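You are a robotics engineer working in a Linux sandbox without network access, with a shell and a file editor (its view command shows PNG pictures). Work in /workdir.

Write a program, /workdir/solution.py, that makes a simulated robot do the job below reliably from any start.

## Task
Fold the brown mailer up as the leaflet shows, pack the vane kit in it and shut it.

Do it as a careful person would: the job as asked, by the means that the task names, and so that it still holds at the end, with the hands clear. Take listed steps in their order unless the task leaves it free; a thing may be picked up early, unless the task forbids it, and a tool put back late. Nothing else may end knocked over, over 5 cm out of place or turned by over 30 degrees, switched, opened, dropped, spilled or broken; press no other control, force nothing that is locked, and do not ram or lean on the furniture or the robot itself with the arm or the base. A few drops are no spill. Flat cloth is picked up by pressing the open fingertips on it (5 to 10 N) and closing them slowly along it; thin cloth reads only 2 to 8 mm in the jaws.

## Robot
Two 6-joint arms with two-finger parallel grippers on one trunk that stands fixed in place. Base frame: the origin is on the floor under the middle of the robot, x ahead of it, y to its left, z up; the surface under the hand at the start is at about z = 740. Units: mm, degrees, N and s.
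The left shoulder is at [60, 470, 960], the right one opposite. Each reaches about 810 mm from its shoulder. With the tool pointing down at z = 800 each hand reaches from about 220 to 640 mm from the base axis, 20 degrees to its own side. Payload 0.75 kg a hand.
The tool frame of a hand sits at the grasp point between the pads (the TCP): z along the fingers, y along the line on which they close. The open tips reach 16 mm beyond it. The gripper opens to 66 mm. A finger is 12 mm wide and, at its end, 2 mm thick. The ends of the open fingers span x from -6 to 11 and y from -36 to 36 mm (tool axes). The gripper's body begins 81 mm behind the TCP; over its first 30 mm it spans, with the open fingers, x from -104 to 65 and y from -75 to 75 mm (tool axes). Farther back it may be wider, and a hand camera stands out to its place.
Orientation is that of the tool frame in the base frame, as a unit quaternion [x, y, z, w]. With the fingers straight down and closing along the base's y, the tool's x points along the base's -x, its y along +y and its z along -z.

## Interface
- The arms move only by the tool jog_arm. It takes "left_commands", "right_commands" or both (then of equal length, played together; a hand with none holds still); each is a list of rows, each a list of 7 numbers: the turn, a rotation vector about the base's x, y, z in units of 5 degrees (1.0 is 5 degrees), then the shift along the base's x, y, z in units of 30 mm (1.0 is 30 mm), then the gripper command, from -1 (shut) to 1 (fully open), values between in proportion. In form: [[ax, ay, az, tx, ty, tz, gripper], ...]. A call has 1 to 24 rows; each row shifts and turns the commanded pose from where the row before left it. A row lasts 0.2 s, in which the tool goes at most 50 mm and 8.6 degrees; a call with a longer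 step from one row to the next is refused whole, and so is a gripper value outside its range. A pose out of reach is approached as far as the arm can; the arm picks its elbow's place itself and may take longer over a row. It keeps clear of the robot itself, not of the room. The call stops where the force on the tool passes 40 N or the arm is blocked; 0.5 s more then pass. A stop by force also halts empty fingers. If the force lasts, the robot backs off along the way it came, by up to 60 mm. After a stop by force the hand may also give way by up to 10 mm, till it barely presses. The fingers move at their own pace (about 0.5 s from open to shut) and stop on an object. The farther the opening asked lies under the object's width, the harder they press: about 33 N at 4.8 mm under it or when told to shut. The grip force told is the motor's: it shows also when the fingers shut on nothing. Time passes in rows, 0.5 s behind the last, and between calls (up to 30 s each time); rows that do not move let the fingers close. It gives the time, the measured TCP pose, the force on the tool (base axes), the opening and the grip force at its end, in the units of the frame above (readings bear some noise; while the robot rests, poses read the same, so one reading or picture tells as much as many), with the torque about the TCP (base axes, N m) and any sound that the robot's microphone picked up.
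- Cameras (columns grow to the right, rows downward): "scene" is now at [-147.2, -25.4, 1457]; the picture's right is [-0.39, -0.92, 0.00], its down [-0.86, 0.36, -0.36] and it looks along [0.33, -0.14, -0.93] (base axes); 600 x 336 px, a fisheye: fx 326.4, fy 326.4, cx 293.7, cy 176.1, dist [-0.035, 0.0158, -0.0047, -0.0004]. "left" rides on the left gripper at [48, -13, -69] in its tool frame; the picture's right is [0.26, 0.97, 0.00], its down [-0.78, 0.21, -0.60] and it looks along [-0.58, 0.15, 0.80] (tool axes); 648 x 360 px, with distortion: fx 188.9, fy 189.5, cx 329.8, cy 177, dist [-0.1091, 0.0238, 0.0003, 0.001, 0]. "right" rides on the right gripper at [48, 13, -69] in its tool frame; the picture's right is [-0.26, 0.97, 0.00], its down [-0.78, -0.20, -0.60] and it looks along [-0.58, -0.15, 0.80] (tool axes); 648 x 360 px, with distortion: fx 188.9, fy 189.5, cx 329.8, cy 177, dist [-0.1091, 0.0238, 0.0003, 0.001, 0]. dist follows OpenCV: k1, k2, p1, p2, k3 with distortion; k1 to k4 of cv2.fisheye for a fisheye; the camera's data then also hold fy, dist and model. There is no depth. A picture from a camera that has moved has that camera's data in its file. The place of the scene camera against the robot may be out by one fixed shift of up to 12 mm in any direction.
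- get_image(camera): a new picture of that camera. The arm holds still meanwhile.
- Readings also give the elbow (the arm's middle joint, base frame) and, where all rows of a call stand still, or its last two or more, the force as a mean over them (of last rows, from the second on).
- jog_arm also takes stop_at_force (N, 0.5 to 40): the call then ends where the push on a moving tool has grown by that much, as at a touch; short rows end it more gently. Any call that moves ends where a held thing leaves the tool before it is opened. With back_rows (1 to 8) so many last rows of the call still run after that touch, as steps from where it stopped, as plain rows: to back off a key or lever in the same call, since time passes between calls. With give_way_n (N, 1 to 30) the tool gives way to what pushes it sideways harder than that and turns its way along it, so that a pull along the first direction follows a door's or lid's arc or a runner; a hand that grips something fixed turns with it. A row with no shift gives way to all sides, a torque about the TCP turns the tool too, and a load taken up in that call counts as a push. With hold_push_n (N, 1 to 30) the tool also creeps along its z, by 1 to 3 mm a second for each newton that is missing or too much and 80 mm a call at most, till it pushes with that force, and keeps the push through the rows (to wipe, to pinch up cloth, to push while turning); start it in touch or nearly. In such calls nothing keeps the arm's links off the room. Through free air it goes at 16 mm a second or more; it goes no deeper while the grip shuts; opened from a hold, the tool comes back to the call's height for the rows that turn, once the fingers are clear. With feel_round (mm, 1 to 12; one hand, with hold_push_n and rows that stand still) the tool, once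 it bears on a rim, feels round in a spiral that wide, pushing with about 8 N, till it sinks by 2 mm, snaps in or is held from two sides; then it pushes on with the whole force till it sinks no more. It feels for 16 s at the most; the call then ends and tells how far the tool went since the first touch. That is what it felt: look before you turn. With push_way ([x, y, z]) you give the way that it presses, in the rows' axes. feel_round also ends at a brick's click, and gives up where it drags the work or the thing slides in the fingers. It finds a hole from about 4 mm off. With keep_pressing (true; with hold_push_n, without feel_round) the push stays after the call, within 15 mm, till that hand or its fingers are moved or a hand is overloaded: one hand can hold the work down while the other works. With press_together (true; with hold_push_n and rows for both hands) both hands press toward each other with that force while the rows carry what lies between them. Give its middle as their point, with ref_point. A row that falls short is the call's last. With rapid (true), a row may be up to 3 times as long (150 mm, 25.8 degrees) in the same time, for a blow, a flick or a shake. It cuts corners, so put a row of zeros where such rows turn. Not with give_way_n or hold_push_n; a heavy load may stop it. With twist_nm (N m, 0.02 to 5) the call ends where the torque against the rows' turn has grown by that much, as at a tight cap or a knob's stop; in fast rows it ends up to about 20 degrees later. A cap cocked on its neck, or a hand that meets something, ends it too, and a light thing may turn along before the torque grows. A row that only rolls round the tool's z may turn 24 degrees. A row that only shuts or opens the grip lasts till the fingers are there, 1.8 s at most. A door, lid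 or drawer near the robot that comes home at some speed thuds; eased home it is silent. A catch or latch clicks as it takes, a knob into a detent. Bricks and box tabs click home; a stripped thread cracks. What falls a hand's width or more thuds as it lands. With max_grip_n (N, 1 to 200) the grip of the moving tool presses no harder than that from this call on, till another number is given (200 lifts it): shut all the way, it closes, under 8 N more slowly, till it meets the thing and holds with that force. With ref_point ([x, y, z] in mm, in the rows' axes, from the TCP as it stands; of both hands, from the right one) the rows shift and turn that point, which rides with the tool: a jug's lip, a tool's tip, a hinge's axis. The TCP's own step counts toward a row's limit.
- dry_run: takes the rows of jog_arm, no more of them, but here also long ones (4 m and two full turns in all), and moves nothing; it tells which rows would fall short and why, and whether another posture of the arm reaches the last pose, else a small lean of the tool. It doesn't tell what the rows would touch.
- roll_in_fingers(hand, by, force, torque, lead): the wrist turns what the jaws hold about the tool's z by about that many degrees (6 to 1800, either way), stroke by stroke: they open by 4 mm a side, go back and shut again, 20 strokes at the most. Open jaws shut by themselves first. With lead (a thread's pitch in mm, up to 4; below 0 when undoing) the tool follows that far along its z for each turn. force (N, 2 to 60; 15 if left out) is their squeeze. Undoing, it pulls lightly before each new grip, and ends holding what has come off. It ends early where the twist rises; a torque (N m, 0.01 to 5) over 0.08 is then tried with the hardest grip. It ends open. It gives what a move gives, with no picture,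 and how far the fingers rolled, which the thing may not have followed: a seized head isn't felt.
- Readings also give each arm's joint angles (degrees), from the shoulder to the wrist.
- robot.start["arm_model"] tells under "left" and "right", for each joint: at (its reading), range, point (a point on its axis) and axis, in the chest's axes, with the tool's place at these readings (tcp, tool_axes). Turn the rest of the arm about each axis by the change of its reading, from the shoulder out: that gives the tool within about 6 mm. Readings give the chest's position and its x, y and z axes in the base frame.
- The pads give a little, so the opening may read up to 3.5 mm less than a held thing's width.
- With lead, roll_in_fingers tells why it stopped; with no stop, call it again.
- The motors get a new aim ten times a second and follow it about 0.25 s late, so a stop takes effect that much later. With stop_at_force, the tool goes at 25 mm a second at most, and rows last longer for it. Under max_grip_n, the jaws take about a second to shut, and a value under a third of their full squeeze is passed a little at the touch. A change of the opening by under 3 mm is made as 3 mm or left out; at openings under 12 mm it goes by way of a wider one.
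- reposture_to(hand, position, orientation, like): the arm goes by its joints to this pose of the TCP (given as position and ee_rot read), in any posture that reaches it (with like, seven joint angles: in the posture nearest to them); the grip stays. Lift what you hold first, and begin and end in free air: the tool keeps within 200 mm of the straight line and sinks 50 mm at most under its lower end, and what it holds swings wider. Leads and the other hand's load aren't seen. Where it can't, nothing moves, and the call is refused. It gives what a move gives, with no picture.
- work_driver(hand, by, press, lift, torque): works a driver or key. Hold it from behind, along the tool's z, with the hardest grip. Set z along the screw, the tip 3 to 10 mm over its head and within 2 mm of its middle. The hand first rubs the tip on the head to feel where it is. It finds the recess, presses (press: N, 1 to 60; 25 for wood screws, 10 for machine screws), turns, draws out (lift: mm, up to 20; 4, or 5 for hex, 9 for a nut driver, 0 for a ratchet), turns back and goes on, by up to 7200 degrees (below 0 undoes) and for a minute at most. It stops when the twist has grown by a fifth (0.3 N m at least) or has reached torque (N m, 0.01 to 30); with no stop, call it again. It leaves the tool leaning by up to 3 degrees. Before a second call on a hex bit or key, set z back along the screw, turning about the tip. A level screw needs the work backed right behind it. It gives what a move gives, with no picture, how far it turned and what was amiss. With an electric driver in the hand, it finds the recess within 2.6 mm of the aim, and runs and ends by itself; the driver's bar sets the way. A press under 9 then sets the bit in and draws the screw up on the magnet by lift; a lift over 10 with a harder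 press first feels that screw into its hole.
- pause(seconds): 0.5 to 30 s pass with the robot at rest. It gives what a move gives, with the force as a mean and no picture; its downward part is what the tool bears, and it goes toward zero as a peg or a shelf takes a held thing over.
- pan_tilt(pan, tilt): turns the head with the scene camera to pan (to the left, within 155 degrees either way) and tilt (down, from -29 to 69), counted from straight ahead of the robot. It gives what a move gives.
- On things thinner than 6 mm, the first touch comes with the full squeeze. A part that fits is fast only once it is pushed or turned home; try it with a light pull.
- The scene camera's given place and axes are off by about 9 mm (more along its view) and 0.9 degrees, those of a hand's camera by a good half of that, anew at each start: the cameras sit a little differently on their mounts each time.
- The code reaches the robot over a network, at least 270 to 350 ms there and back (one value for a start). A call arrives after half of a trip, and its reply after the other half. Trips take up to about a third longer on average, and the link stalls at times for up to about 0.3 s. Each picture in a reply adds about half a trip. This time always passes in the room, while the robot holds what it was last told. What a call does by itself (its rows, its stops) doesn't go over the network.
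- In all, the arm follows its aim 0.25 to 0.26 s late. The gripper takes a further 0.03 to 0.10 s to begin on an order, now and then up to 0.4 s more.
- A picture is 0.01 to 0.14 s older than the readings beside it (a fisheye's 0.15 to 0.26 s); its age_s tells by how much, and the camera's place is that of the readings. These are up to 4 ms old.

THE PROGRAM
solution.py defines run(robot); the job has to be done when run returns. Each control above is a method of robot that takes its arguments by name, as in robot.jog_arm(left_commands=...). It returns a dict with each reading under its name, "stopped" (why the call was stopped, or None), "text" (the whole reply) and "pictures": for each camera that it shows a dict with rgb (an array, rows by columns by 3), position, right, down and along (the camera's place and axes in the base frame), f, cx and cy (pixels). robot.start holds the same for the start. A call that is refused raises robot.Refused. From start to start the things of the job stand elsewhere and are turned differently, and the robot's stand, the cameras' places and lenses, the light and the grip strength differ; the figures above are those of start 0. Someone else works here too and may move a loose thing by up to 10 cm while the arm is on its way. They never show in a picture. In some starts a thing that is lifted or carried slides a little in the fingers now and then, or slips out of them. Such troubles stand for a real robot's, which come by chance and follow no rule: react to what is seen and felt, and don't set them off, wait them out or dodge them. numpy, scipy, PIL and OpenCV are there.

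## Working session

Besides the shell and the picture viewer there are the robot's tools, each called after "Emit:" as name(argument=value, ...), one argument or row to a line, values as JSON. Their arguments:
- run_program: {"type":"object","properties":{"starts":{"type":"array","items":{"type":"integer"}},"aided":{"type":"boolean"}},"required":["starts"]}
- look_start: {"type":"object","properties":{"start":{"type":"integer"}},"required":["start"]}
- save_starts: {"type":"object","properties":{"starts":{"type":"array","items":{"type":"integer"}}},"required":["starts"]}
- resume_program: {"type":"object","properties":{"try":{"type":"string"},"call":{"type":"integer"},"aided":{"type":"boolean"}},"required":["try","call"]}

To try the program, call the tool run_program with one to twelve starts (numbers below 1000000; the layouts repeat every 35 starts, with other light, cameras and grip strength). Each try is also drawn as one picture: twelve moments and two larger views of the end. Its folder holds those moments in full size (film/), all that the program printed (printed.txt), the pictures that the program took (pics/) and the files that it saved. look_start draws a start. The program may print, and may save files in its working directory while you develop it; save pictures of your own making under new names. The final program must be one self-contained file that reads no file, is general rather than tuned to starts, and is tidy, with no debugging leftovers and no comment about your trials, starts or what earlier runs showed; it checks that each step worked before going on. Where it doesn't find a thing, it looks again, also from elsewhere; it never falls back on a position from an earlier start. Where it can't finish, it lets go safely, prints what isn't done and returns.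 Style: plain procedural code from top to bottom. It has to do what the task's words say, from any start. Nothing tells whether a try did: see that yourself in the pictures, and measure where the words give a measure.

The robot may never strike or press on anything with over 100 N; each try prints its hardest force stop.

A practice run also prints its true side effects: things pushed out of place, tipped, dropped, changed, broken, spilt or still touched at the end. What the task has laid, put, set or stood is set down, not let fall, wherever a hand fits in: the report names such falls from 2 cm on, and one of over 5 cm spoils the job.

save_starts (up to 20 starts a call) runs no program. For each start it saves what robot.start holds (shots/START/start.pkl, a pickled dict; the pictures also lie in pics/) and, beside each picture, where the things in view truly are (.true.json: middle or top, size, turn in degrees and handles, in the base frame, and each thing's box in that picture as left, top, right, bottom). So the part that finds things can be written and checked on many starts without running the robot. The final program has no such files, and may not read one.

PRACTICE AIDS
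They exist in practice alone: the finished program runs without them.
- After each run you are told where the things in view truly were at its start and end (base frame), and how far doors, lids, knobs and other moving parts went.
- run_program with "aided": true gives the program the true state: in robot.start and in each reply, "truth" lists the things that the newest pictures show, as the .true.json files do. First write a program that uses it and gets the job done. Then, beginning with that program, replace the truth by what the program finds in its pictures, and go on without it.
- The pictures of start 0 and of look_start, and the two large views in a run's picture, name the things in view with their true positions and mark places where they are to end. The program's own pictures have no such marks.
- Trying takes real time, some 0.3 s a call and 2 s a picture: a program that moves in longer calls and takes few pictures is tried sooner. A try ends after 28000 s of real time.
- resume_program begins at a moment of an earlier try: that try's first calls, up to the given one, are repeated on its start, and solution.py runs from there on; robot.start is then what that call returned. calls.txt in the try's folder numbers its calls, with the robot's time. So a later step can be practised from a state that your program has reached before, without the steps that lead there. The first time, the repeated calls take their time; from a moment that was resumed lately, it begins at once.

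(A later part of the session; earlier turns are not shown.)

```bash
cd /workdir && cat src/c_move.py src/d_prep.py
```

```text
# ---------------------------------------------------------------- moving
# A pose tells where the middle between the fingertips truly is, in the base frame, with the tool's axes, the grip
# and the force to push with. Each joint is sent ahead of its goal by its friction, in the way that it turns.

STIFFNESS = np.array([2.3, 3.0, 4.5, 1.0, 1.8, 0.7])
UP = np.array([0.0, 0.0, 1.0])
OPENING = 66.0

Pose = namedtuple('Pose', 'place axes grip push', defaults=(None, np.zeros(3)))


class Trouble(Exception):
    pass


def axes(heading, tilt=0.0, roll=0.0, lean=0.0):
    """Tool axes: the fingers point tilt degrees off straight down toward heading, and lean degrees to the left of it.
    With no roll they close across the heading and the camera looks along it."""
    return rz(heading) @ rx(lean) @ ry(-tilt) @ rz(roll) @ np.diag([-1.0, 1, -1])


def pose_of(hand, q):
    p, R = forward(hand, q + S['x'][JOINTS[hand]])
    return Pose(p + R @ TIP, R)


def tip_pose(hand):
    return pose_of(hand, joints(hand))


def goal_pose(hand):
    return pose_of(hand, S['goal'][hand])._replace(grip=S['grip'][hand], push=S['push'][hand])


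def joints_for(hand, pose, near=None):
    return inverse(hand, pose.place - pose.axes @ TIP, pose.axes, near) - S['x'][JOINTS[hand]]


def between(a, b, t):
    return Pose(a.place + (b.place - a.place) * t, rotmat(rotvec(b.axes @ a.axes.T) * t) @ a.axes)


def shifted(pose, by):
    return pose._replace(place=pose.place + by)


def levers(hand, q):
    """How far the fingertips go, in mm, for a degree of each joint."""
    return np.array([pose_of(hand, q + 0.01 * e).place - pose_of(hand, q).place for e in np.eye(6)]) / 0.01


def bend_for(hand, q, force):
    """How far each joint has to be sent past its place for the fingertips to push with this force."""
    return np.degrees(levers(hand, q)) / 1000 @ force / STIFFNESS if np.any(force) else np.zeros(6)


def go(robot, left=None, right=None, step=25.0, rest=0, **options):
    """Takes one hand or both through their poses, in step with each other, by at most step mm a row."""
    paths = {h: [goal_pose(h)] + list(p) for h, p in zip(HANDS, (left, right)) if p}
    length = max(len(p) for p in paths.values())
    aims = []
    for i in range(1, length):
        legs = {h: (p[min(i, len(p)) - 1], p[min(i, len(p) - 1)]) for h, p in paths.items()}
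        count = max(max(np.linalg.norm(b.place - a.place) / step, np.linalg.norm(b.push - a.push) / 5,
                        np.linalg.norm(rotvec(b.axes @ a.axes.T)) / min(7.5, 0.7 * step)) for a, b in legs.values())
        count = max(1, int(np.ceil(count - 0.05)))
        shares = np.arange(1, count + 1) / count
        if i == length - 1 and step > 12:
            shares = np.r_[shares[:-1], 1 - 0.3 / count, 1]
        grips = dict(S['grip'])
        for t in shares:
            for h, (a, b) in legs.items():
                q = joints_for(h, between(a, b, t), S['goal'][h])
                S['lead'][h] = np.clip(S['lead'][h] + (q - S['goal'][h]) / 0.12, -1, 1)
                S['goal'][h], S['push'][h] = q, a.push + (b.push - a.push) * t
                if b.grip is not None:
                    S['grip'][h] = grips[h] + (b.grip - grips[h]) * t
                S['sent'][h] = q - (S['trail'][h] * turning(h)).sum(0) + bend_for(h, q, S['push'][h])
            aims.append({h: (*forward(h, S['sent'][h]), S['grip'][h]) for h in paths})
    send(robot, aims + aims[-1:] * rest, options)
    for h in paths:
        if step > 12 and not np.any(S['push'][h]):
            learn_friction(h, 0.4)


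def send(robot, aims, options):
    """Turns aims into rows and plays them. A card that slides off a finger stops a call; the rest is played on."""
    hands = list(aims[0])
    while aims:
        rows, origins = [], []
        for i, aim in enumerate(aims):
            last = aims[i - 1] if i else S['aim']
            steps = {h: np.r_[rotvec(aim[h][1] @ last[h][1].T) / 5, (aim[h][0] - last[h][0]) / 30] for h in hands}
            parts = max(int(max(np.linalg.norm(s[:3]) / 1.7, np.linalg.norm(s[3:]) / 1.65)) + 1 for s in steps.values())
            if len(rows) + parts > 24 or (len(rows) > 12 and len(aims) > 24 and len(aims) - i < 5):
                break
            rows += [{h: [*(steps[h] / parts).round(6).tolist(), float(aim[h][2])] for h in hands}] * parts
            origins += [i] * parts
        S['reply'] = robot.jog_arm(**{h + '_commands': [row[h] for row in rows] for h in hands}, **options)
        S['clicks'] += ' '.join(re.findall('heard:.*', S['reply']['text'])).count('click')
        fault = S['reply']['stopped'] or next((line for line in S['reply']['text'].splitlines() if 'out of reach' in line), None)
        slipped = fault and re.search(r'row (\d+).*held thing left', S['reply']['text'])
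        if slipped:
            S['aim'].update({h: reading(h) for h in hands})
            aims = aims[origins[int(slipped[1]) - 1]:]
        elif fault:
            for h in HANDS:
                rest_where_it_is(h)
            raise Trouble(str(fault))
        else:
            S['aim'].update({h: aim[:2] for h, aim in aims[origins[-1]].items()})
            aims = aims[origins[-1] + 1:]


def rest_where_it_is(hand):
    S['aim'][hand] = reading(hand)
    S['goal'][hand] = S['sent'][hand] = joints(hand)
    S['lead'][hand], S['push'][hand] = np.zeros(6), np.zeros(3)


def turning(hand):
    """For each joint, how far it has last turned backward and forward, as shares of one."""
    return (1 + np.outer([-1, 1], S['lead'][hand])) / 2


def learn_friction(hand, gain):
    """After a move through free air, what each joint trails its command by tells its friction and sag."""
    news = np.clip(joints(hand) - S['sent'][hand] - S['trail'][hand], -1.2, 1.2)
    S['trail'][hand] = S['trail'][hand] + gain * news * (turning(hand) > 0.95)


def move(robot, hand, poses, **options):
    go(robot, **{hand: poses}, **options)


def settle(robot, hand, within=2.2, tries=2):
    """Works off what a hand in free air is away from its goal by."""
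    goal = goal_pose(hand)
    for _ in range(tries):
        if np.linalg.norm(tip_pose(hand).place - goal.place) < within:
            return
        learn_friction(hand, 1.0)
        S['goal'][hand] = joints(hand)
        move(robot, hand, [goal], step=5)


def bear_down(robot, hand, most):
    """Changes the downward push of a hand that bears on something so that it comes to the height of its goal."""
    goal, q = goal_pose(hand), S['goal'][hand]
    high = tip_pose(hand).place[2] - goal.place[2]
    if abs(high) > 1.5:
        give = levers(hand, q)[:, 2] @ bend_for(hand, q, UP)
        move(robot, hand, [goal._replace(push=-UP * np.clip(0.9 * high / give - goal.push[2], 0, most))], step=5)


def wait(robot, seconds):
    S['reply'] = robot.pause(seconds=seconds)


def feel(hand, least, most, what):
    """Makes sure that the jaws hold something of this thickness."""
    if not least <= width(hand) <= most:
        raise Trouble(f'{what} is not in the jaws')


def posture_for(hand, poses, wrist=0):
    """Joint angles at the first pose, with the wrist bent the way that leaves its joints room through all of them."""
    choices = []
    for flip in [wrist] if wrist else (1, -1):
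        q = joints_for(hand, poses[0])
        way = [np.r_[q[:3], wrap(q[3:] * [1, flip, 1] + np.array([90, 0, 90]) * (1 - flip))]]
        for a, b in zip(poses, poses[1:]):
            for t in (0.25, 0.5, 0.75, 1):
                way.append(joints_for(hand, between(a, b, t), way[-1]))
        room = ([175, 115, 175] - np.abs(np.array(way)[:, 3:] - [0, 10, 0])).min()
        choices.append((min(room, 10), way[0][4] * S['goal'][hand][4] > 0, flip, way[0]))
    return max(choices)[-1]


def reposture(robot, hand, q):
    p, R = forward(hand, q)
    try:
        S['reply'] = robot.reposture_to(hand=hand, position=p.tolist(), orientation=Rotation.from_matrix(R).as_quat().tolist(),
                                        like=np.insert(q * SENSE[hand], 2, 0).tolist())
    except robot.Refused as refusal:
        raise Trouble(str(refusal))
    rest_where_it_is(hand)
    if S['reply']['stopped']:
        raise Trouble(S['reply']['stopped'])
    S['aim'][hand], S['goal'][hand], S['sent'][hand] = (p, R), q, q


def grip_for(opening):
    return opening / OPENING * 2 - 1


def home(hand):
    return Pose(np.array([330.0, 310.0 * SIDE[hand], TABLE + 230]), axes(-30 * SIDE[hand]), 1.0)


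def swing(hand, pose, end):
    """A way to a pose along which the joints turn evenly, so that none of them meets its end."""
    start, first = S['goal'][hand], goal_pose(hand)
    count = int(max(np.abs(end - start).max() / 7.0, np.linalg.norm(pose.place - first.place) / 35)) + 1
    way = [pose_of(hand, start + (end - start) * t)._replace(place=first.place + (pose.place - first.place) * t)
           for t in np.arange(1, count) / count]
    return [p._replace(grip=pose.grip) for p in way] + [pose]


def travel(robot, then=(), wrist=0, **poses):
    """Takes hands through free air to these poses, ready for the ones that follow.
    A wrist that has to bend the other way does so out at the side."""
    ways = {}
    for hand, pose in poses.items():
        end = posture_for(hand, [pose, *then], wrist)
        if end[4] * S['goal'][hand][4] < 0:
            aside = joints_for(hand, home(hand))[:3]
            if np.abs(S['goal'][hand][:3] - aside).max() > 5:
                there = np.r_[aside, S['goal'][hand][3:]]
                move(robot, hand, swing(hand, pose_of(hand, there), there), step=40)
            reposture(robot, hand, np.r_[aside, end[3:]])
        ways[hand] = swing(hand, pose, end)
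    go(robot, **ways, step=40)


def backed(pose, by):
    """The pose drawn back along its fingers."""
    return shifted(pose, -by * pose.axes[:, 2])


def at(x, y, z, heading=0.0, tilt=0.0, roll=0.0, lean=0.0, grip=None, push=(0, 0, 0), finger=(0, 0, 0)):
    """A pose in the mailer's axes. With finger, the point meant lies that far along the jaws toward the given side."""
    origin, turn = mailer_pose()
    R = axes(heading, tilt, roll, lean)
    offset = R[:, 1] * np.sign(R[:, 1] @ finger) * np.linalg.norm(finger)
    return Pose(origin + turn @ ([x, y, z] - offset), turn @ R, grip, turn @ push)


# ---------------------------------------------------------------- looking, pressing, sliding

# the left hand's place, heading, tilt, roll and way of bending its wrist; the right hand mirrors it
VIEWS = ((370, 170, 190, 50, 0, 0, 1), (280, 150, 120, 60, 10, -50, 1), (400, 160, 100, 90, 30, 80, 1),
         (330, 140, 90, 110, 45, 0, -1), (420, 150, 110, 100, 25, -20, -1))


def go_home(robot, *hands):
    """Lifts the hands straight up out of the work, then takes them aside."""
    rise = {h: goal_pose(h)._replace(push=np.zeros(3)) for h in hands or HANDS
            if np.linalg.norm(goal_pose(h).place - home(h).place) > 15}
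    if rise:
        go(robot, **{h: [p, shifted(p, UP * np.clip(TABLE + 130 - p.place[2], 0, 110))] for h, p in rise.items()}, step=30)
        travel(robot, **{h: home(h) for h in rise})


def lift_off(robot, hand, back=60, rise=30):
    """Takes the push off a hand and draws it away."""
    pose = goal_pose(hand)._replace(push=np.zeros(3))
    move(robot, hand, [pose, backed(pose, 15)], step=12)
    move(robot, hand, [shifted(backed(pose, back), rise * UP)])


def survey(robot, *doubtful):
    """Finds the mailer with the head's camera, wherever it has got to, and how far some groups of creases are bent."""
    go_home(robot)
    for head in ((0, 50), (20, 55), (-20, 55), (0, 42)):
        if S['head'] != head:
            S['reply'], S['head'] = robot.pan_tilt(pan=head[0], tilt=head[1]), head
        pic = take(robot, 'scene')
        may_have_moved(8, 3)
        share = track(pic)
        if share < 0.65:
            find_mailer(pic)
            share = track(pic)
        if doubtful:
            for names in doubtful:
                find_bend(pic, names)
            may_have_moved(4, 2)
            share = track(pic)
        if share > 0.55:
            return pic
    raise Trouble('the mailer is not to be seen')


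def look(robot, camera):
    """Makes sure of where the mailer is before a hand goes in."""
    may_have_moved(2.5, 1)
    pic = take(robot, camera)
    if track(pic) < 0.55:
        raise Trouble('the mailer is not where it was')
    return pic


def calibrate(robot):
    """Looks at the mailer from several postures, which tells each arm's errors."""
    for x, y, z, heading, tilt, roll, wrist in VIEWS:
        travel(robot, wrist=wrist,
               **{h: Pose(np.array([x, y * s, TABLE + z]), axes(-heading * s, tilt, roll * s), 1.0) for h, s in SIDE.items()})
        for hand in HANDS:
            pic = take(robot, hand)
            if hand + ' camera' not in S['done'] and find_mount(pic):
                S['done'].add(hand + ' camera')
            track(pic)


def press(robot, force, **poses):
    """Lowers hands from just above these poses until they bear on what is there with this force."""
    go(robot, **{h: [shifted(p, 10 * UP)] for h, p in poses.items()})
    go(robot, **{h: [p, p._replace(push=-0.4 * force * UP)] for h, p in poses.items()}, step=5)
    for _ in range(3):
        short = {h: force - S['reply'][h + '_ft_force'][2] for h in poses}
        if max(np.abs(list(short.values()))) < 4:
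            return
        go(robot, **{h: [p._replace(push=S['push'][h] - 0.7 * short[h] * UP)] for h, p in poses.items()}, step=5)


def fingertip(hand, place):
    """Shut fingers on a place, leaning toward their shoulder as far as the reach needs, and away from the trunk."""
    way = place - shoulder(hand)
    tilt = np.clip((np.hypot(*way[:2]) - 480) / 4.5, 5, 45)
    lean = ry(np.clip((300 - place[0]) / 2.2, 0, 28))
    return Pose(place, lean @ axes(np.degrees(np.arctan2(way[1], way[0])), tilt, 30 * SIDE[hand]), -1.0)


def slide(robot, **ways):
    """Presses fingertips on the first places of their ways and draws what lies under them along."""
    ways = {h: [fingertip(h, p) for p in way] for h, way in ways.items()}
    press(robot, 15, **{h: way[0] for h, way in ways.items()})
    go(robot, **{h: [p._replace(push=S['push'][h] + 4 * unit(p.place - before.place)) for before, p in zip(way, way[1:])]
                 for h, way in ways.items()}, step=12)
    ends = {h: way[-1]._replace(place=tip_pose(h).place) for h, way in ways.items()}
    go(robot, **{h: [p, shifted(p, 30 * UP)] for h, p in ends.items()}, step=12)


def look_for_kit(robot):
    """Finds the kit, with the head's camera or else with a hand's."""
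    kit = find_kit(take(robot, 'scene'))
    for hand, x, y in (('right', 330, -150), ('right', 480, -200), ('right', 300, -330), ('left', 380, 130)):
        if kit is None:
            travel(robot, **{hand: Pose(np.array([x, y, TABLE + 240.0]), axes(-60 * SIDE[hand]), 1.0)})
            kit = find_kit(take(robot, hand))
            go_home(robot)
    if kit is None:
        raise Trouble('the vane kit is not to be seen')
    return kit


def clear_table(robot):
    """Slides the kit aside, out of the way of the blank and the hands."""
    for _ in range(5):
        go_home(robot)
        kit = look_for_kit(robot)
        if np.linalg.norm(kit[:2] - KIT_PLACE) < 40:
            return
        travel(robot, right=fingertip('right', np.r_[kit[:2], TABLE + 90])._replace(grip=1.0))
        near = find_kit(take(robot, 'right'))
        if near is not None and np.linalg.norm(near[:2] - kit[:2]) < 45:
            move(robot, 'right', [fingertip('right', np.r_[near[:2], TABLE + 60])])
            slide(robot, right=[np.r_[p, TABLE + KIT[2] + 2] for p in np.linspace(near[:2], KIT_PLACE, 6)])
    raise Trouble('the vane kit could not be moved aside')


def stroke(start, end):
    """The ways of one or two fingertips that take the blank from one place and turn to another, or None."""
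    spots = [(s * x, y) for s in (-1, 1) for x, y in ((172, 0), (115, 0), (55, -78), (45, 155), (55, 78), (0, 35), (0, 0))]
    ways = [np.array([np.r_[p[:2], TABLE + CARD + 1] + rz(p[2]) @ [*spot, 0] for p in np.linspace(start, end, 7)])
            for spot in spots]
    far = {h: np.array([np.hypot(*(w - shoulder(h))[:, :2].T).max() if w[:, 0].min() > 258 else 1e3 for w in ways]) for h in HANDS}
    if start[2] == end[2]:
        cost, hand, i = min((np.hypot(*spot) + 3 * max(far[h][i] - 520, 0) + 0.1 * far[h][i], h, i)
                            for h in HANDS for i, spot in enumerate(spots))
        return {hand: ways[i]}
    pairs = [((a - b)[:, 1].min(), i, j) for i, a in enumerate(ways) for j, b in enumerate(ways)
             if far['left'][i] < 600 and far['right'][j] < 600]
    apart, i, j = max(pairs, default=(0, 0, 0))
    return {'left': ways[i], 'right': ways[j]} if apart > 150 else None


def offset_from(place):
    """How far the mailer has to go, and to turn, to come to a place."""
    return np.r_[place[:2] - S['x'][PLACE][:2], wrap(place[2] - S['x'][PLACE][2])]


def square_up(robot):
    """Slides and turns the blank to where both hands reach its front wall. It is turned near the robot,
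    where its long end has room to swing."""
    for _ in range(12):
        survey(robot)
        start, off = S['x'][PLACE].copy(), offset_from(FIRST_PLACE)
        if np.hypot(*off[:2]) < 10 and abs(off[2]) < 4:
            return
        most = np.clip(off[2], -50, 50) if abs(off[2]) > 2.5 and np.hypot(*off[:2]) < 130 else 0
        for turn in (most, most / 2, 0):
            end = start + [off[0] - 25 * (abs(off[2] - turn) > 20), off[1], turn]
            ways = stroke(start, end)
            if ways:
                break
        travel(robot, **{h: fingertip(h, way[0] + 60 * UP) for h, way in ways.items()})
        slide(robot, **ways)
        S['x'][PLACE] = end
        may_have_moved(10, 4)
    raise Trouble('the blank could not be brought square')


def get_ready(robot):
    """Learns the errors of arms and cameras and makes room on the table."""
    for hand in HANDS:
        reposture(robot, hand, joints(hand))
    survey(robot)
    calibrate(robot)
    clear_table(robot)
    square_up(robot)
    calibrate(robot)
```

```bash
cd /workdir && cat src/e_fold.py src/f_ears.py
```

```text
# ---------------------------------------------------------------- the front and the back

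def inward(hand):
    """The heading of a hand that reaches in from its own side of the mailer."""
    return 90.0 - 90.0 * SIDE[hand]


def taken_along(pose, place):
    """The pose that goes with the mailer if that is put in another place."""
    turn = rz(place[2] - S['x'][PLACE][2])
    return pose._replace(place=np.r_[place[:2], TABLE] + turn @ (pose.place - mailer_pose()[0]), axes=turn @ pose.axes)


def caught_up(hand):
    """The mailer has gone along with the hand that holds it, by as much as that is off its goal across the front wall."""
    across = mailer_pose()[1][:, 1]
    S['x'][PLACE][:2] += across[:2] * (across @ (tip_pose(hand).place - goal_pose(hand).place))


def carry(robot, hand, place):
    """The hand that holds the mailer takes it along the table to another place."""
    pose, start = goal_pose(hand), S['x'][PLACE].copy()
    way = [taken_along(pose, p)._replace(push=np.zeros(3)) for p in np.linspace(start, start + offset_from(place), 5)]
    move(robot, hand, way + [way[-1]._replace(push=pose.push)], step=10)
    S['x'][PLACE] = place
    may_have_moved(3, 3)
    feel(hand, 1, 8, 'the front wall')


def wall_pose(hand, name, turn, radius=40.0, lag=0.0, opening=CARD, touch=-4.0, push=0.0, rise=0.0, x=78.0, tilt=None):
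    """A hand astride the front or back wall, with its fingertips at this radius from the crease. The hand may lag
    behind the wall's turn; its outer finger then meets the wall touch mm up from its tip. The base may rise from the back."""
    side = 1 if name == 'back' else -1
    tilt = tilt or 48.5 + 1.5 * side
    origin, frame = mailer_pose()
    wall, plane = [rx(side * (t - 90) - rise) for t in (turn, turn - lag)]
    crease = [-SIDE[hand] * x, 52.5, CARD / 2] + rx(-rise) @ [0, 52.5 * (side - 1), 0]
    point = crease + wall @ [0, side * CARD / 2, radius + touch] + plane @ [0, -side * opening / 2, -touch]
    grip = grip_for(opening) if opening > 12 else -1.0
    return Pose(origin + frame @ point, frame @ plane @ axes(inward(hand), tilt), grip, -push * UP)


def pry_pose(tip, force=0.0, grip=None, opening=OPENING, drag=0.0):
    """The right hand with one fingertip on the base and the other beyond the front wall's edge, tipped over the first."""
    origin, frame = mailer_pose()
    inner = np.array([46, -52.5 + 8 - (OPENING - opening) / 2, CARD])
    return Pose(origin + frame @ (inner - rx(-tip)[:, 1] * opening / 2), frame @ rx(-tip) @ axes(180), grip,
                frame @ [0, drag, -force])


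def scoop_pose(turn, lag=0.0, opening=CARD, push=0.0):
    """The left hand, low and from the front, with the front wall's edge on its lower finger."""
    pose = wall_pose('left', 'front', turn, 43, lag, opening, 10, push, x=44, tilt=16)
    return pose._replace(axes=pose.axes @ rz(180))


def skimming(gap, height, push=0.0):
    """The same hand a gap short of the edge, with that finger at this height over the table."""
    return shifted(scoop_pose(8, -23, OPENING, push), mailer_pose()[1] @ [0, -gap, height])


def tipping():
    return [wall_pose('left', 'front', 62 - 0.35 * rise, push=2, rise=rise, x=60) for rise in np.linspace(0, 82, 8)]


def overbending(hand, name, radius, x):
    """The hand turns a wall in its jaws till it leans over the base; then the wall swivels on between the fingertips."""
    way = []
    for turn in (75, 90, 105, 120, 129, 138, 146.5):
        lag = max(turn - 122, 0)
        pose = wall_pose(hand, name, turn, radius, lag, CARD + 10 * np.sin(np.radians(lag)), 0, (turn - 50) / 5.5, x=x)
        way.append(pose._replace(grip=-1.0))
    return way


def pry_edge(robot):
    """One right fingertip bears on the base; the other pinches the front wall's edge against it and takes it up a little
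    by friction. The hand first feels for the table and the base, to lie level with them."""
    lowest = []
    for tip, rise in ((-7, 5.3), (3, 0)):
        touch = shifted(pry_pose(tip, grip=1.0), rise * UP)
        move(robot, 'right', [shifted(touch, 3 * UP), touch, touch._replace(push=-5 * UP)], step=5)
        now = tip_pose('right')
        lowest.append(now.place[2] - abs(now.axes[2, 1]) * OPENING / 2)
    level = np.clip(-2.0 - np.degrees((lowest[1] - lowest[0] - CARD) / OPENING), -4, -1)
    move(robot, 'right', [pry_pose(level, 5), pry_pose(level, 15)], step=3)
    move(robot, 'right', [pry_pose(level, 15, grip_for(53))], rest=1, max_grip_n=10.5)
    caught_up('right')
    return [pry_pose(level + tip, 15, opening=width('right'), drag=3) for tip in (0.3, 1.5, 4.5, 8.5)]


def break_front(robot):
    """The left hand slips a finger under the edge that the right one pries up, scoops the wall into its jaws and bends it."""
    bending = [scoop_pose(turn, push=turn / 15) for turn in (40, 55, 70, 85, 100)]
    travel(robot, then=bending, left=skimming(48, 30))
    travel(robot, then=[pry_pose(0)], right=shifted(pry_pose(0, grip=1.0), 60 * UP))
    look(robot, 'left')
    look(robot, 'right')
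    go(robot, left=[skimming(48, 8)], right=[shifted(pry_pose(-7), 15 * UP)], step=15)
    settle(robot, 'right')
    move(robot, 'left', [skimming(48, 0), skimming(48, 0, 3)], step=4)
    height = tip_pose('left').place[2] - goal_pose('left').place[2] + 3
    move(robot, 'left', [skimming(48, height + 1), skimming(36, height)], step=5)
    height -= tip_pose('left').place[2] - goal_pose('left').place[2]
    prying = pry_edge(robot)
    go(robot, left=[skimming(gap, height) for gap in (32, 28, 24, 18, 1)], right=prying, step=6, rest=1)
    go(robot, left=[scoop_pose(*row) for row in ((14, -17, 58), (20, -13, 45), (27, -9, 32), (34, -4, 18), (40, 0))],
       right=[pry_pose(6, 15, 1.0), pry_pose(11, 15)], step=6, rest=1, max_grip_n=200)
    feel('left', 1, 8, 'the front wall')
    expect('front', 40, 4)
    lift_off(robot, 'right', 70, 20)
    go_home(robot, 'right')
    move(robot, 'left', bending, step=8)
    wait(robot, 3)
    move(robot, 'left', [scoop_pose(75, push=2), scoop_pose(52)], step=10)
    move(robot, 'left', [scoop_pose(50, 0, 30)], rest=1)
    lift_off(robot, 'left', 40, 20)
    expect('front', 48, 6)
    may_have_moved(6, 3)


def tip_base(robot):
    """The left hand tips the base up while the right hand holds the back wall down, which bends the back crease."""
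    holder = at(55, 70, CARD + 2, 180, 35, -90, 30, grip=-1.0)
    travel(robot, then=[holder], right=shifted(holder, 60 * UP))
    press(robot, 18, right=holder)
    move(robot, 'left', tipping(), step=12)
    wait(robot, 8)
    move(robot, 'left', tipping()[:3:-1], step=15)
    lift_off(robot, 'right', 30, 30)
    go_home(robot, 'right')
    move(robot, 'left', tipping()[3::-1], step=15)
    expect('back', 38, 6)
    feel('left', 1, 8, 'the front wall')


def overbend(robot, hand, name, x):
    """Bends the wall that is in the jaws far past upright and keeps it there, so that it stays upright afterwards."""
    move(robot, hand, overbending(hand, name, 44, x)[:2], step=10)
    feel(hand, 1, 6, f'the {name} wall')
    radius = tip_pose(hand).place[2] - TABLE - CARD / 2
    caught_up(hand)
    way = overbending(hand, name, radius, x)
    move(robot, hand, way[2:4], step=8)
    move(robot, hand, way[4:], step=6, rest=1, max_grip_n=13)
    for _ in range(2):
        bear_down(robot, hand, 24)
    wait(robot, 8)
    expect(name, 86, 5)
    feel(hand, 1, 14, f'the {name} wall')
    move(robot, hand, [p._replace(push=p.push / 3) for p in way[-2:1:-1]] + [wall_pose(hand, name, 92, radius, x=x)], step=10)
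    move(robot, hand, [wall_pose(hand, name, 90, radius, x=x)._replace(grip=grip_for(28))], rest=1, max_grip_n=200)
    lift_off(robot, hand, 50, 20)
    may_have_moved(6, 3)


def grasp_wall(robot, hand, name, x, then=()):
    """Takes the end of a wall that has come up some way into the jaws."""
    def astride():
        return wall_pose(hand, name, angle(name), 46, lag=min(angle(name) - 52, 0), touch=8, x=x)

    then = [*then, *(taken_along(p, WORK_PLACE) for p in overbending(hand, name, 40, x))]
    travel(robot, then, **{hand: backed(astride(), 80)._replace(grip=grip_for(44))})
    look(robot, hand)
    move(robot, hand, [backed(astride(), d)._replace(grip=grip_for(44)) for d in (60, 0)], step=15)
    settle(robot, hand)
    move(robot, hand, [astride()], rest=3)
    move(robot, hand, [wall_pose(hand, name, 62, 46, push=4, x=x)], step=8)
    feel(hand, 1, 8, f'the {name} wall')
    expect(name, 62, 3)


def raise_front(robot):
    """Stands the front wall up, and on the way uses it as a handle to break the back crease."""
    survey(robot, ['front'], ['back'])
    if angle('front') < 28:
        square_up(robot)
        break_front(robot)
    grasp_wall(robot, 'left', 'front', 60, [taken_along(p, SECOND_PLACE) for p in tipping()])
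    for _ in range(3):
        if angle('back') < 25:
            carry(robot, 'left', SECOND_PLACE)
            look(robot, 'scene')
            tip_base(robot)
            carry(robot, 'left', WORK_PLACE)
            find_bend(take(robot, 'scene'), ['back'])
    if angle('back') < 25:
        raise Trouble('the back wall does not come up')
    if np.abs(offset_from(WORK_PLACE)).max() > 8:
        carry(robot, 'left', WORK_PLACE)
    look(robot, 'scene')
    overbend(robot, 'left', 'front', 60)


def raise_back(robot):
    survey(robot, ['back'])
    bring_back(robot)
    grasp_wall(robot, 'right', 'back', 76)
    overbend(robot, 'right', 'back', 76)
    survey(robot, ['back'])
    if angle('back') < 72:
        raise Trouble('the back wall has sprung back')


# ---------------------------------------------------------------- the ears

def holding(hand, opening=CARD, turn=90.0, push=0.0):
    return wall_pose(hand, 'front', turn, 28, opening=CARD, push=push, x=36, tilt=38)._replace(grip=grip_for(opening))


def hold(robot, hand):
    """Takes the front wall deep in the jaws and bears down on it, which keeps the mailer still and that wall upright.
    A mailer that has strayed is taken back to its place."""
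    turn = np.clip(angle('front'), 70, 90)
    travel(robot, then=[holding(hand)], **{hand: backed(holding(hand, 40, turn), 75)})
    look(robot, hand)
    move(robot, hand, [backed(holding(hand, 40, turn), 50), holding(hand, 30, turn)], step=15)
    settle(robot, hand)
    move(robot, hand, [holding(hand, 0, turn)], rest=1, max_grip_n=200)
    move(robot, hand, [holding(hand, 0, push=6)], step=6)
    feel(hand, 1, 5, 'the front wall')
    expect('front', 90, 1.5)
    if strayed(15, 5):
        carry(robot, hand, WORK_PLACE)


def let_go(robot, hand):
    move(robot, hand, [holding(hand, 0), holding(hand, 26)], rest=1)
    move(robot, hand, [backed(holding(hand, 26), 55)], step=15)
    expect('front', 88, 3)
    may_have_moved(3, 2)


def strayed(mm, degrees):
    off = offset_from(WORK_PLACE)
    return np.hypot(*off[:2]) > mm or abs(off[2]) > degrees


def bring_back(robot):
    """Puts the half-folded mailer back where the hands reach round it, if it has strayed far."""
    if abs(offset_from(WORK_PLACE)[0]) > 45:
        hand = 'left' if S['x'][PLACE][1] > 0 else 'right'
        spot = at(0, -15, CARD + 1 + KIT[2] * ('kit' in S['done'])).place
        travel(robot, **{hand: fingertip(hand, spot + 110 * UP)})
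        slide(robot, **{hand: np.linspace(spot, spot + [*offset_from(WORK_PLACE)[:2], 0], 5)})
        S['x'][PLACE][:2] = WORK_PLACE[:2]
        may_have_moved(10, 5)
        survey(robot)
    if strayed(25, 9):
        hold(robot, 'left')
        let_go(robot, 'left')
        survey(robot)


# a flap's turn; the sweeping fingertip's radius, distance from the flap and height over an ear's foot; swing, opening
SWEEP = ((0, 36, 23, 14, 28, 46), (0, 36, 4, 14, 28, 40), (25, 36, 3, 14, 20, 40), (55, 33, 4, 16, 8, 40), (90, 27, 3, 22, 0, 40),
         (115, 23, 2, 25, 0, 34), (135, 21, 1.5, 25, 0, 24), (155, 20, 1.5, 25, 0, 14), (172, 19, 1.5, 25, 0, 0))


def flap_way(hand, flap):
    """One finger sweeps an ear or a wing round its crease while the other comes up behind the panel that it hangs on;
    then the jaws pinch both."""
    s, w = -SIDE[hand], -1 if flap == 'front ear' else 1
    way = []
    for turn, radius, off, height, swing, opening in SWEEP:
        crease, tilt = 84.9, 49 + min(turn, 90) / 15
        if flap == 'front ear':
            tilt, swing = 45, 0
        elif flap == 'wing':
            crease, tilt, radius, height = 77.1, 62, min(radius, 33), 112
        c, n = np.cos(np.radians(turn)), np.sin(np.radians(turn))
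        x, y = crease + radius * c + off * n, 52.5 - radius * n + off * c
        way.append(at(s * x, w * y, height, inward(hand) + s * swing, tilt, grip=grip_for(opening),
                      finger=(0, -w * max(opening, 6) / 2, 0)))
    return way


def fold_flap(robot, hand, flap):
    """Folds an ear or a wing flat onto its panel, from where it springs back to a right angle."""
    name = f'{hand} {flap}'
    way = flap_way(hand, flap)
    travel(robot, then=way, **{hand: shifted(backed(way[0], 50), 20 * UP)})
    look(robot, hand)
    way = flap_way(hand, flap)
    move(robot, hand, [backed(way[0], 35), way[0]], step=15)
    move(robot, hand, way[1:5], step=6)
    expect(name, 50, 25)
    move(robot, hand, way[5:], step=6)
    feel(hand, 2.7, 6, f'the {name}')
    S['done'].add(name)
    expect(name, 92, 6)
    move(robot, hand, way[-2:3:-1] + [backed(way[4], 25)], step=10)
    move(robot, hand, [backed(way[4], 60)])


def fold_ears(robot, hand):
    survey(robot)
    bring_back(robot)
    hold(robot, OTHER[hand])
    for flap in ('back ear', 'front ear'):
        if f'{hand} {flap}' not in S['done']:
            fold_flap(robot, hand, flap)
    let_go(robot, OTHER[hand])
```

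```bash
cd /workdir && cat src/g_sides.py src/h_pack.py src/i_lid.py src/j_run.py src/z_dev.py
```

```text
# ---------------------------------------------------------------- the side walls

# outer wall, top and inner wall; the leading fingertip's place along the inner wall and off it; lean, opening, tilt
ROLL = ((15, 6, 5, 35, 15, 45, 0, 8), (32, 10, 9, 34, 7, 45, 0, 18), (52, 14, 12, 32, 3, 45, 0, 30),
        (72, 18, 16, 31, 3, 45, 20, 38), (88, 28, 16, 31, 3, 45, 44, 38), (90, 55, 15, 31, 4, 38, 48, 38),
        (90, 74, 16, 32, 4.5, 30, 50, 38), (90, 88, 32, 34, 4.5, 15, 46, 38), (90, 88, 57, 35, 3, 4, 34, 38))


def side_pose(hand, x, z, lean, opening, tilt):
    """A hand that closes across its side wall, with its leading fingertip at this place."""
    origin, frame = mailer_pose()
    s = -SIDE[hand]
    turn = ry(s * lean)
    place = [s * x, tilt / 3, z] + turn @ [s * opening / 2, 0, 0]
    return Pose(origin + frame @ place, frame @ turn @ axes(90, tilt), grip_for(opening) if opening > 12 else -1.0)


def roll_way(hand):
    """One finger takes the side up and over the ears while the other comes to lie outside; then the jaws pinch it home."""
    way = []
    for outer, top, inner, along, off, *rest in ROLL:
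        turns = np.radians(np.cumsum([outer, top, inner, -90]))
        x, z = [88.3, CARD / 2] + np.array([np.cos(turns), np.sin(turns)]) @ [53, 6.9, along, off]
        way.append(side_pose(hand, x, z, *rest))
    return way + [side_pose(hand, 68, 24, 0, 24, 38), side_pose(hand, 80.5, 25, 0, 9.5, 38)]


def heeled(hand, pose, degrees):
    """The pose of a hand that holds the mailer, when that is tipped over the base's edge on this hand's side."""
    origin, frame = mailer_pose()
    pivot = origin + frame @ [-SIDE[hand] * 88.3, 0, 0]
    turn = rotmat(-SIDE[hand] * degrees * frame[:, 1])
    return Pose(pivot + turn @ (pose.place - pivot), turn @ pose.axes, pose.grip)


def raise_side(robot, hand):
    """The holding hand heels the mailer over, so that the other gets its fingers under the flat side and takes it up."""
    holder = OTHER[hand]
    travel(robot, then=roll_way(hand), **{hand: side_pose(hand, 235, 70, 45, 0, 0)})
    settle(robot, hand, 3)
    look(robot, hand)
    level, way = goal_pose(holder), roll_way(hand)
    go(robot, **{holder: [heeled(holder, level, d) for d in (0, 5, 10)],
                 hand: [side_pose(hand, 235, z, 45, 0, 0) for z in (50, 30, 13)]}, step=10)
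    move(robot, hand, [side_pose(hand, 184, 13, 45, 0, 0)], step=10)
    move(robot, hand, way[:1], step=8)
    go(robot, **{holder: [heeled(holder, level, 5), level], hand: way[:2]}, step=8)
    move(robot, hand, way[2:-3], step=6)


def retake_side(robot, hand):
    """Gets the jaws round a side that has sprung half open, and stands it up again."""
    way = [side_pose(hand, *row, 38) for row in ((150, 110, 45, 66), (133, 75, 45, 66), (93, 75, 45, 66), (50, 84, 42, 62))]
    travel(robot, then=way + roll_way(hand)[6:], **{hand: way[0]})
    look(robot, hand)
    move(robot, hand, way[1:] + roll_way(hand)[6:-3], step=8)


def pinch_side(robot, hand):
    """Pinches the inner wall in against the ears; the loosened jaws then wipe it down till its tabs stand in their slots."""
    pinch = roll_way(hand)[-1]
    move(robot, hand, [pinch], step=4, rest=2)
    for grip, push in ((12, 22), (8, 16)):
        move(robot, hand, [pinch], step=4, rest=1, max_grip_n=grip)
        move(robot, hand, [pinch._replace(push=-push * UP)], step=4)
    move(robot, hand, [goal_pose(hand)._replace(grip=grip_for(34))], rest=1, max_grip_n=200)
    move(robot, hand, [shifted(pinch, z * UP)._replace(grip=grip_for(34)) for z in (0, 65)], step=13)


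def roll_side(robot, hand):
    """Rolls a side wall over its ears and pinches its inner wall in against them."""
    names = [f'{hand} {part}' for part in ('outer', 'top', 'inner')]
    survey(robot, names)
    if angle(names[0]) > 78:
        return
    bring_back(robot)
    hold(robot, OTHER[hand])
    if angle(names[0]) < 25:
        raise_side(robot, hand)
    else:
        retake_side(robot, hand)
    move(robot, hand, roll_way(hand)[-3:-1], step=6)
    for name in names:
        expect(name, 90, 3)
    pinch_side(robot, hand)
    let_go(robot, OTHER[hand])
    survey(robot, names)
    if angle(names[0]) < 78:
        raise Trouble(f'the {hand} side wall has sprung open')


def seat_tabs(robot, hand):
    """Presses on a side wall's top till its tabs click into their slots."""
    s = -SIDE[hand]
    survey(robot)
    for y, force in ((-4, 24), (-4, 30), (6, 30), (-26, 30)):
        if S['clicks'] >= (2 if hand == 'left' else 4):
            return
        top = at(s * 83.5, y, 57, inward(hand), 4, 0, -16 * s, grip=-1.0)
        travel(robot, then=[top], **{hand: shifted(top, [-25, 0, 50])})
        press(robot, force, **{hand: top})
        wait(robot, 2)
        lift_off(robot, hand, 40, 0)
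    raise Trouble(f'the tabs of the {hand} side wall do not click')


# ---------------------------------------------------------------- the kit

def steady(robot, hand, force):
    """Bears on the outer edge of a side wall's top, which keeps the mailer still and leaves its inside free."""
    def top():
        return at(-SIDE[hand] * 83, -5, 61, inward(hand), 62, grip=grip_for(60))

    travel(robot, then=[top()], **{hand: shifted(backed(top(), 40), 20 * UP)})
    look(robot, hand)
    move(robot, hand, [shifted(top(), 12 * UP)], step=13)
    settle(robot, hand, 1.2)
    press(robot, force, **{hand: top()})


def kit_pose(kit, height, grip=1.0):
    """The right hand over the kit, closing across its width."""
    return Pose(np.r_[kit[:2], TABLE + height], axes(90 + wrap(kit[2] - 90, 180), 15), grip)


def packing(y, z, grip=None):
    """The right hand over the base, leaning away from the lid."""
    return at(8, y, z, 180, 15, 0, -5, grip=grip)


def is_packed(kit):
    origin, frame = mailer_pose()
    x, y = (kit[:2] - origin[:2]) @ frame[:2, :2]
    return abs(x) < 45 and abs(y) < 32


def pick_kit(robot, kit):
    travel(robot, then=[kit_pose(kit, 10), packing(4, 15)], right=kit_pose(kit, 90))
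    near = find_kit(take(robot, 'right'))
    if near is None or np.linalg.norm(near[:2] - kit[:2]) > 45:
        raise Trouble('the vane kit is not where it was')
    move(robot, 'right', [kit_pose(near, 45)])
    settle(robot, 'right', 1.5)
    move(robot, 'right', [kit_pose(near, 10)], step=13)
    settle(robot, 'right')
    move(robot, 'right', [kit_pose(near, 10, -1.0)], rest=1, max_grip_n=15)
    feel('right', 42, 53, 'the vane kit')
    S['carrying'] = True
    move(robot, 'right', [kit_pose(near, 28, -1.0)], step=12)


def pack_kit(robot):
    """Takes the kit low over the table to the mailer's side, lifts it in and sets it down on the base."""
    survey(robot)
    bring_back(robot)
    kit = look_for_kit(robot)
    if not is_packed(kit):
        steady(robot, 'left', 13)
        pick_kit(robot, kit)
        over = packing(-25, 88, -1.0)
        beside = shifted(over, mailer_pose()[1] @ [185, 0, 0])
        travel(robot, then=[over, packing(4, 15)], right=shifted(beside, -60 * UP))
        feel('right', 42, 53, 'the vane kit')
        move(robot, 'right', [beside, over, packing(-20, 78), packing(3, 72)], step=20)
        feel('right', 42, 53, 'the vane kit')
        settle(robot, 'right')
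        move(robot, 'right', [packing(3, 14), packing(3, 14)._replace(push=-3 * UP)], step=8)
        move(robot, 'right', [packing(3, 14, grip_for(56))], rest=1, max_grip_n=200)
        S['carrying'] = False
        move(robot, 'right', [packing(3, 40), packing(-3, 62), packing(-25, 85)], step=12)
        lift_off(robot, 'left')
        survey(robot)
        if not is_packed(look_for_kit(robot)):
            raise Trouble('the vane kit is not in the mailer')
    S['done'].add('kit')


# ---------------------------------------------------------------- the lid

def fold_wing(robot, hand):
    """The other hand holds the lid from above meanwhile."""
    holder = OTHER[hand]

    def astride(opening, rise=0):
        return at(SIDE[holder] * (12 - rise / 2), 52.5, 143 + rise, inward(holder), 20 + rise / 4, grip=grip_for(opening))

    survey(robot)
    bring_back(robot)
    travel(robot, then=[astride(0)], **{holder: astride(44, 80)})
    look(robot, holder)
    move(robot, holder, [astride(44, 75), astride(36)], step=15)
    settle(robot, holder)
    move(robot, holder, [astride(0)], rest=2)
    feel(holder, 1, 5, 'the lid')
    move(robot, holder, [astride(0)._replace(push=-5 * UP)], step=6)
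    if f'{hand} wing' not in S['done']:
        fold_flap(robot, hand, 'wing')
    move(robot, holder, [astride(0), astride(30)], rest=1)
    move(robot, holder, [astride(30, 80)], step=15)
    may_have_moved(3, 2)


def tuck_grip(lid, tuck, opening=0.0, radius=19.0, tilt=17.0):
    """The right hand astride the tuck flap, at this radius from its crease, for given bends of lid and flap."""
    origin, frame = mailer_pose()
    place = [-19, 53, 54.25] + rx(lid) @ [0, 0, 101.6] + rx(lid + tuck) @ [0, 0, radius]
    return Pose(origin + frame @ place, frame @ rx(lid + tuck) @ axes(180, tilt), grip_for(opening))


def bend_tuck(robot):
    """The right hand takes the tuck flap from above and turns it forward while the lid leans back."""
    bends = [(0, 0), (-3, 25), (-10, 50), (-20, 75), (-32, 100), (-42, 116), (-50, 130)]
    travel(robot, then=[tuck_grip(*b) for b in bends], right=tuck_grip(0, 0, 44, 75, 32))
    look(robot, 'right')
    first = angle('lid'), angle('tuck')
    move(robot, 'right', [tuck_grip(*first, 44, 65, 30), tuck_grip(*first, 36)], step=15)
    settle(robot, 'right')
    move(robot, 'right', [tuck_grip(*first)], rest=2)
    feel('right', 1, 5, 'the tuck flap')
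    move(robot, 'right', [tuck_grip(*b) for b in bends if b[1] > first[1] + 10], step=7)
    wait(robot, 8)
    expect('lid', -17, 6)
    expect('tuck', 75, 5)
    feel('right', 1, 5, 'the tuck flap')
    move(robot, 'right', [tuck_grip(*b) for b in ((-35, 108), (-22, 88), (-12, 76))], step=10)
    move(robot, 'right', [tuck_grip(-12, 76, 24)], rest=1)
    move(robot, 'right', [tuck_grip(-12, 76, 24, 62)], step=12)


# the lid's bend; how far from the tuck flap the rear fingertip bears on it; the hand's turn, opening and push
SHUT = ((-8, 20, 0, 66, 0), (20, 20, 0, 66, 0), (42, 21, 0, 66, 0), (53, 26, 0, 64, 1), (53, 30, 0, 50, 1), (55, 31, 12, 44, 1),
        (58, 32, 23, 39, 2), (68, 32, 27, 38, 4), (76, 32, 19, 37, 5), (78, 31, 10, 60, 5), (84, 28, 3, 60, 6))


def over_lid(lid, inset, turn, opening, push=0.0, tilt=17.0):
    """The right hand astride the corner between lid and tuck flap, with its rear fingertip on the lid."""
    origin, frame = mailer_pose()
    place = [-15, 53, 54.25] + rx(lid) @ [0, CARD / 2, 101.6 - inset] + rx(turn) @ [0, -opening / 2, 1.5]
    return Pose(origin + frame @ place, frame @ rx(turn) @ axes(180, tilt), grip_for(opening), -push * UP)


def lower_lid(robot):
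    """One finger brings the lid down while the other keeps the tuck flap bent so far that it goes in behind the front wall."""
    travel(robot, then=[over_lid(*row) for row in SHUT], right=shifted(over_lid(0, 20, 0, 66, tilt=32), 70 * UP))
    look(robot, 'right')
    first = min(angle('lid') - 10, 40)
    move(robot, 'right', [shifted(over_lid(first, 20, 0, 66, tilt=32), 62 * UP), over_lid(first, 20, 0, 66)], step=15)
    way = [over_lid(*row) for row in SHUT if row[0] > first]
    expect('lid', 52, 10)
    move(robot, 'right', way[:-7], step=10)
    for pose in way[-7:]:
        move(robot, 'right', [pose], step=6)
    press(robot, 12, right=over_lid(90, 28, 3, 60))
    wait(robot, 4)
    lift_off(robot, 'right', 40, 0)


def see_lid(robot):
    """Looks at the lid from the side, to see how far it is down."""
    travel(robot, right=at(210, 0, 60, 180, 35, grip=1.0))
    pic = take(robot, 'right')
    find_bend(pic, ['lid'])
    may_have_moved(3, 1.5)
    track(pic)
    return angle('lid')


def shut_lid(robot):
    survey(robot, ['lid'], ['tuck'])
    bring_back(robot)
    steady(robot, 'left', 18)
    if angle('tuck') < 50 and angle('lid') < 20:
        bend_tuck(robot)
    lower_lid(robot)
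    lift_off(robot, 'left')
    go_home(robot, 'left')
    expect('lid', 89, 3)
    expect('tuck', 88, 4)
    if see_lid(robot) < 84:
        expect('tuck', 65, 8)
        raise Trouble('the lid has sprung open')


# ---------------------------------------------------------------- the job

def draw_back(robot):
    """Sets the kit down if it is in the hand, lets go of the card and takes both hands out of the work."""
    trail = dict(S['trail'])
    for _ in range(3):
        try:
            if S['carrying'] and width('right') > 40:
                pose = goal_pose('right')
                press(robot, 6, right=shifted(pose, (TABLE + 14 - pose.place[2]) * UP))
            S['carrying'] = False
            poses = {h: goal_pose(h)._replace(push=np.zeros(3)) for h in HANDS
                     if np.linalg.norm(goal_pose(h).place - home(h).place) > 15}
            for hand, pose in poses.items():
                move(robot, hand, [pose._replace(grip=grip_for(min(width(hand) + 20, OPENING)))], rest=1, max_grip_n=200)
            for hand in list(poses)[::-1]:
                lift_off(robot, hand, 50, 15)
            may_have_moved(8, 4)
            go_home(robot)
            for hand in HANDS:
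                reposture(robot, hand, S['goal'][hand])
            S['trail'] = trail
            return
        except Trouble:
            S['carrying'] = False


def attempt(robot, tries, step, *args):
    """Does a step. After a mishap the hands draw back, and the step begins again with a fresh look."""
    for left in reversed(range(tries)):
        try:
            return step(robot, *args)
        except Trouble:
            draw_back(robot)
            if not left:
                raise


def run(robot):
    start_state(robot)
    steps = [('making room', 4, get_ready), ('the front wall', 10, raise_front), ('the back wall', 4, raise_back)]
    steps += [(f'the {hand} ears', 4, fold_ears, hand) for hand in HANDS[::-1]]
    steps += [(f'the {hand} side wall', 4, roll_side, hand) for hand in HANDS]
    steps += [(f'the {hand} tabs', 2, seat_tabs, hand) for hand in HANDS]
    steps += [('packing the kit', 6, pack_kit)]
    steps += [(f'the {hand} wing', 4, fold_wing, hand) for hand in HANDS[::-1]]
    steps += [('shutting the lid', 5, shut_lid)]
    for i, (_, *step) in enumerate(steps):
        try:
            attempt(robot, *step)
        except Trouble as trouble:
            print(f'Stopped: {trouble}. Not done: ' + ', '.join(name for name, *_ in steps[i:]) + '.')
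            return
    draw_back(robot)
    print('The mailer is folded, packed and shut.')

import pickle, copy, glob, sys, traceback
def short(t): return t['name'].replace('brown mailer ','').replace('wall top','top').replace(' wall','').replace('lid wing','wing').replace(' flap','')
def where():
    f=sys._getframe(2); out=[]
    while f:
        if f.f_code.co_filename==where.__code__.co_filename and f.f_code.co_name not in ('send','go','move','run','job','attempt','main','f','take','<lambda>','_track','_attempt','step_'): out.append(f'{f.f_code.co_name}:{f.f_lineno-f.f_code.co_firstlineno}')
        f=f.f_back
    return out[::-1]
class Log:
    def __init__(s,robot):
        s.r=robot; s.start=robot.start; s.Refused=robot.Refused; s.log=[('start',{},s.strip(robot.start))]; s.n=0; s.truth={}; s.note(robot.start)
    def note(s,r):
        if 'truth' in r: s.truth=s.truth|{short(t):t for t in r['truth']}
    def strip(s,r):
        d={k:v for k,v in r.items() if k!='pictures'}
        d['pictures']={c:{k:(v if k!='rgb' else cv2.imencode('.png',v[:,:,::-1])[1]) for k,v in p.items()} for c,p in r.get('pictures',{}).items()}
        return d
    def __getattr__(s,n):
        def f(**k):
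            st=copy.deepcopy({a:b for a,b in S.items() if a!='reply'})
            if s.log: s.log[-1][2]['after']=st
            r=getattr(s.r,n)(**k); d=s.strip(r); d['where']=where(); s.n+=1; d['n']=s.n; d['S']=st; s.log.append((n,k,d)); s.note(r)
            return r
        return f
    def mark(s,text): s.log[-1][2].setdefault('marks',[]).append(text)
    def save(s):
        s.log[-1][2]['after']=copy.deepcopy({a:b for a,b in S.items() if a!='reply'})
        pickle.dump(s.log,open('log.pkl','wb'))
np.set_printoptions(precision=1,suppress=True,linewidth=170)
def resume(robot,run,call):
    L=pickle.load(open(sorted(glob.glob(f'/workdir/runs/{run:03d}_*' if isinstance(run,int) else '/workdir/runs/'+run))[-1]+'/log.pkl','rb'))
    i=[j for j,e in enumerate(L) if e[2].get('n')==call][0]
    S.update(L[i][2]['after']); S.update({k:v for k,v in L[i][2]['S'].items() if k in ('goal','lead','grip','push','sent')}); S['reply']=[e[2] for e in L[:i+1] if 'left_position' in e[2]][-1]
    robot.log=[e for e in L[:i+1]]; robot.n=call
    for e in robot.log: e[2]['pictures']={}; robot.note(e[2])
def auto_resume(robot,*runs):
    best=[]
    for run in runs:
        for d in glob.glob(f'/workdir/runs/{run:03d}_*'):
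            for e in pickle.load(open(d+'/log.pkl','rb'))[1:]:
                if 'left_position' in e[2] and e[0]!='get_image':
                    best.append((sum(np.abs(np.subtract(e[2][k],robot.start[k])).sum() for k in ('left_position','right_position','time_s')),-run,d.split('/')[-1],e[2]['n']))
    print('resumed',min(best)); resume(robot,*min(best)[2:])
def local(hand):
    o,R=mailer_pose(); return R.T@(tip_pose(hand)[0]-o)
def say(robot,msg='',names=(),hand=None):
    T=robot.truth; m=T.get('brown mailer')
    s=f'[{robot.n}] {msg} '+' '.join(f"{''.join(w[0] for w in n.split()) if ' ' in n else n}={T[n]['now']:.0f}" for n in names if n in T)
    if m: s+=" M%.0f,%.0f,%.0f,%.0f"%(*m['centre'][:2],m['yaw'],m['tilt'])
    if hand: s+=f" tip{local(hand)} lag{mailer_pose()[1].T@(tip_pose(hand)[0]-goal_pose(hand)[0])} F{S['reply'][hand+'_ft_force']}"
    print(s)
def cheat(robot):
    for n in CREASES:
        if n in robot.truth: expect(n,robot.truth[n]['now'],1.0)
job=run; track0=track; attempt0=attempt
def run(robot):
    global track, attempt
    robot=Log(robot)
    def _track(pic,*a,**k):
        r=track0(pic,*a,**k); robot.mark(f'{r:.2f}'); return r
    def _attempt(robot,tries,step,*args):
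        def step_(robot,*args):
            robot.mark(f'>{step.__name__} {args}')
            try: return step(robot,*args)
            except Trouble as e:
                robot.mark(f'TROUBLE {e}'); print(f'[{robot.n}] {step.__name__}: {str(e)[:70]}'); raise
        return attempt0(robot,tries,step_,*args)
    track,attempt=_track,_attempt
    try: main(robot)
    except Trouble as e: print('TROUBLE',e)
    finally: robot.save()
```

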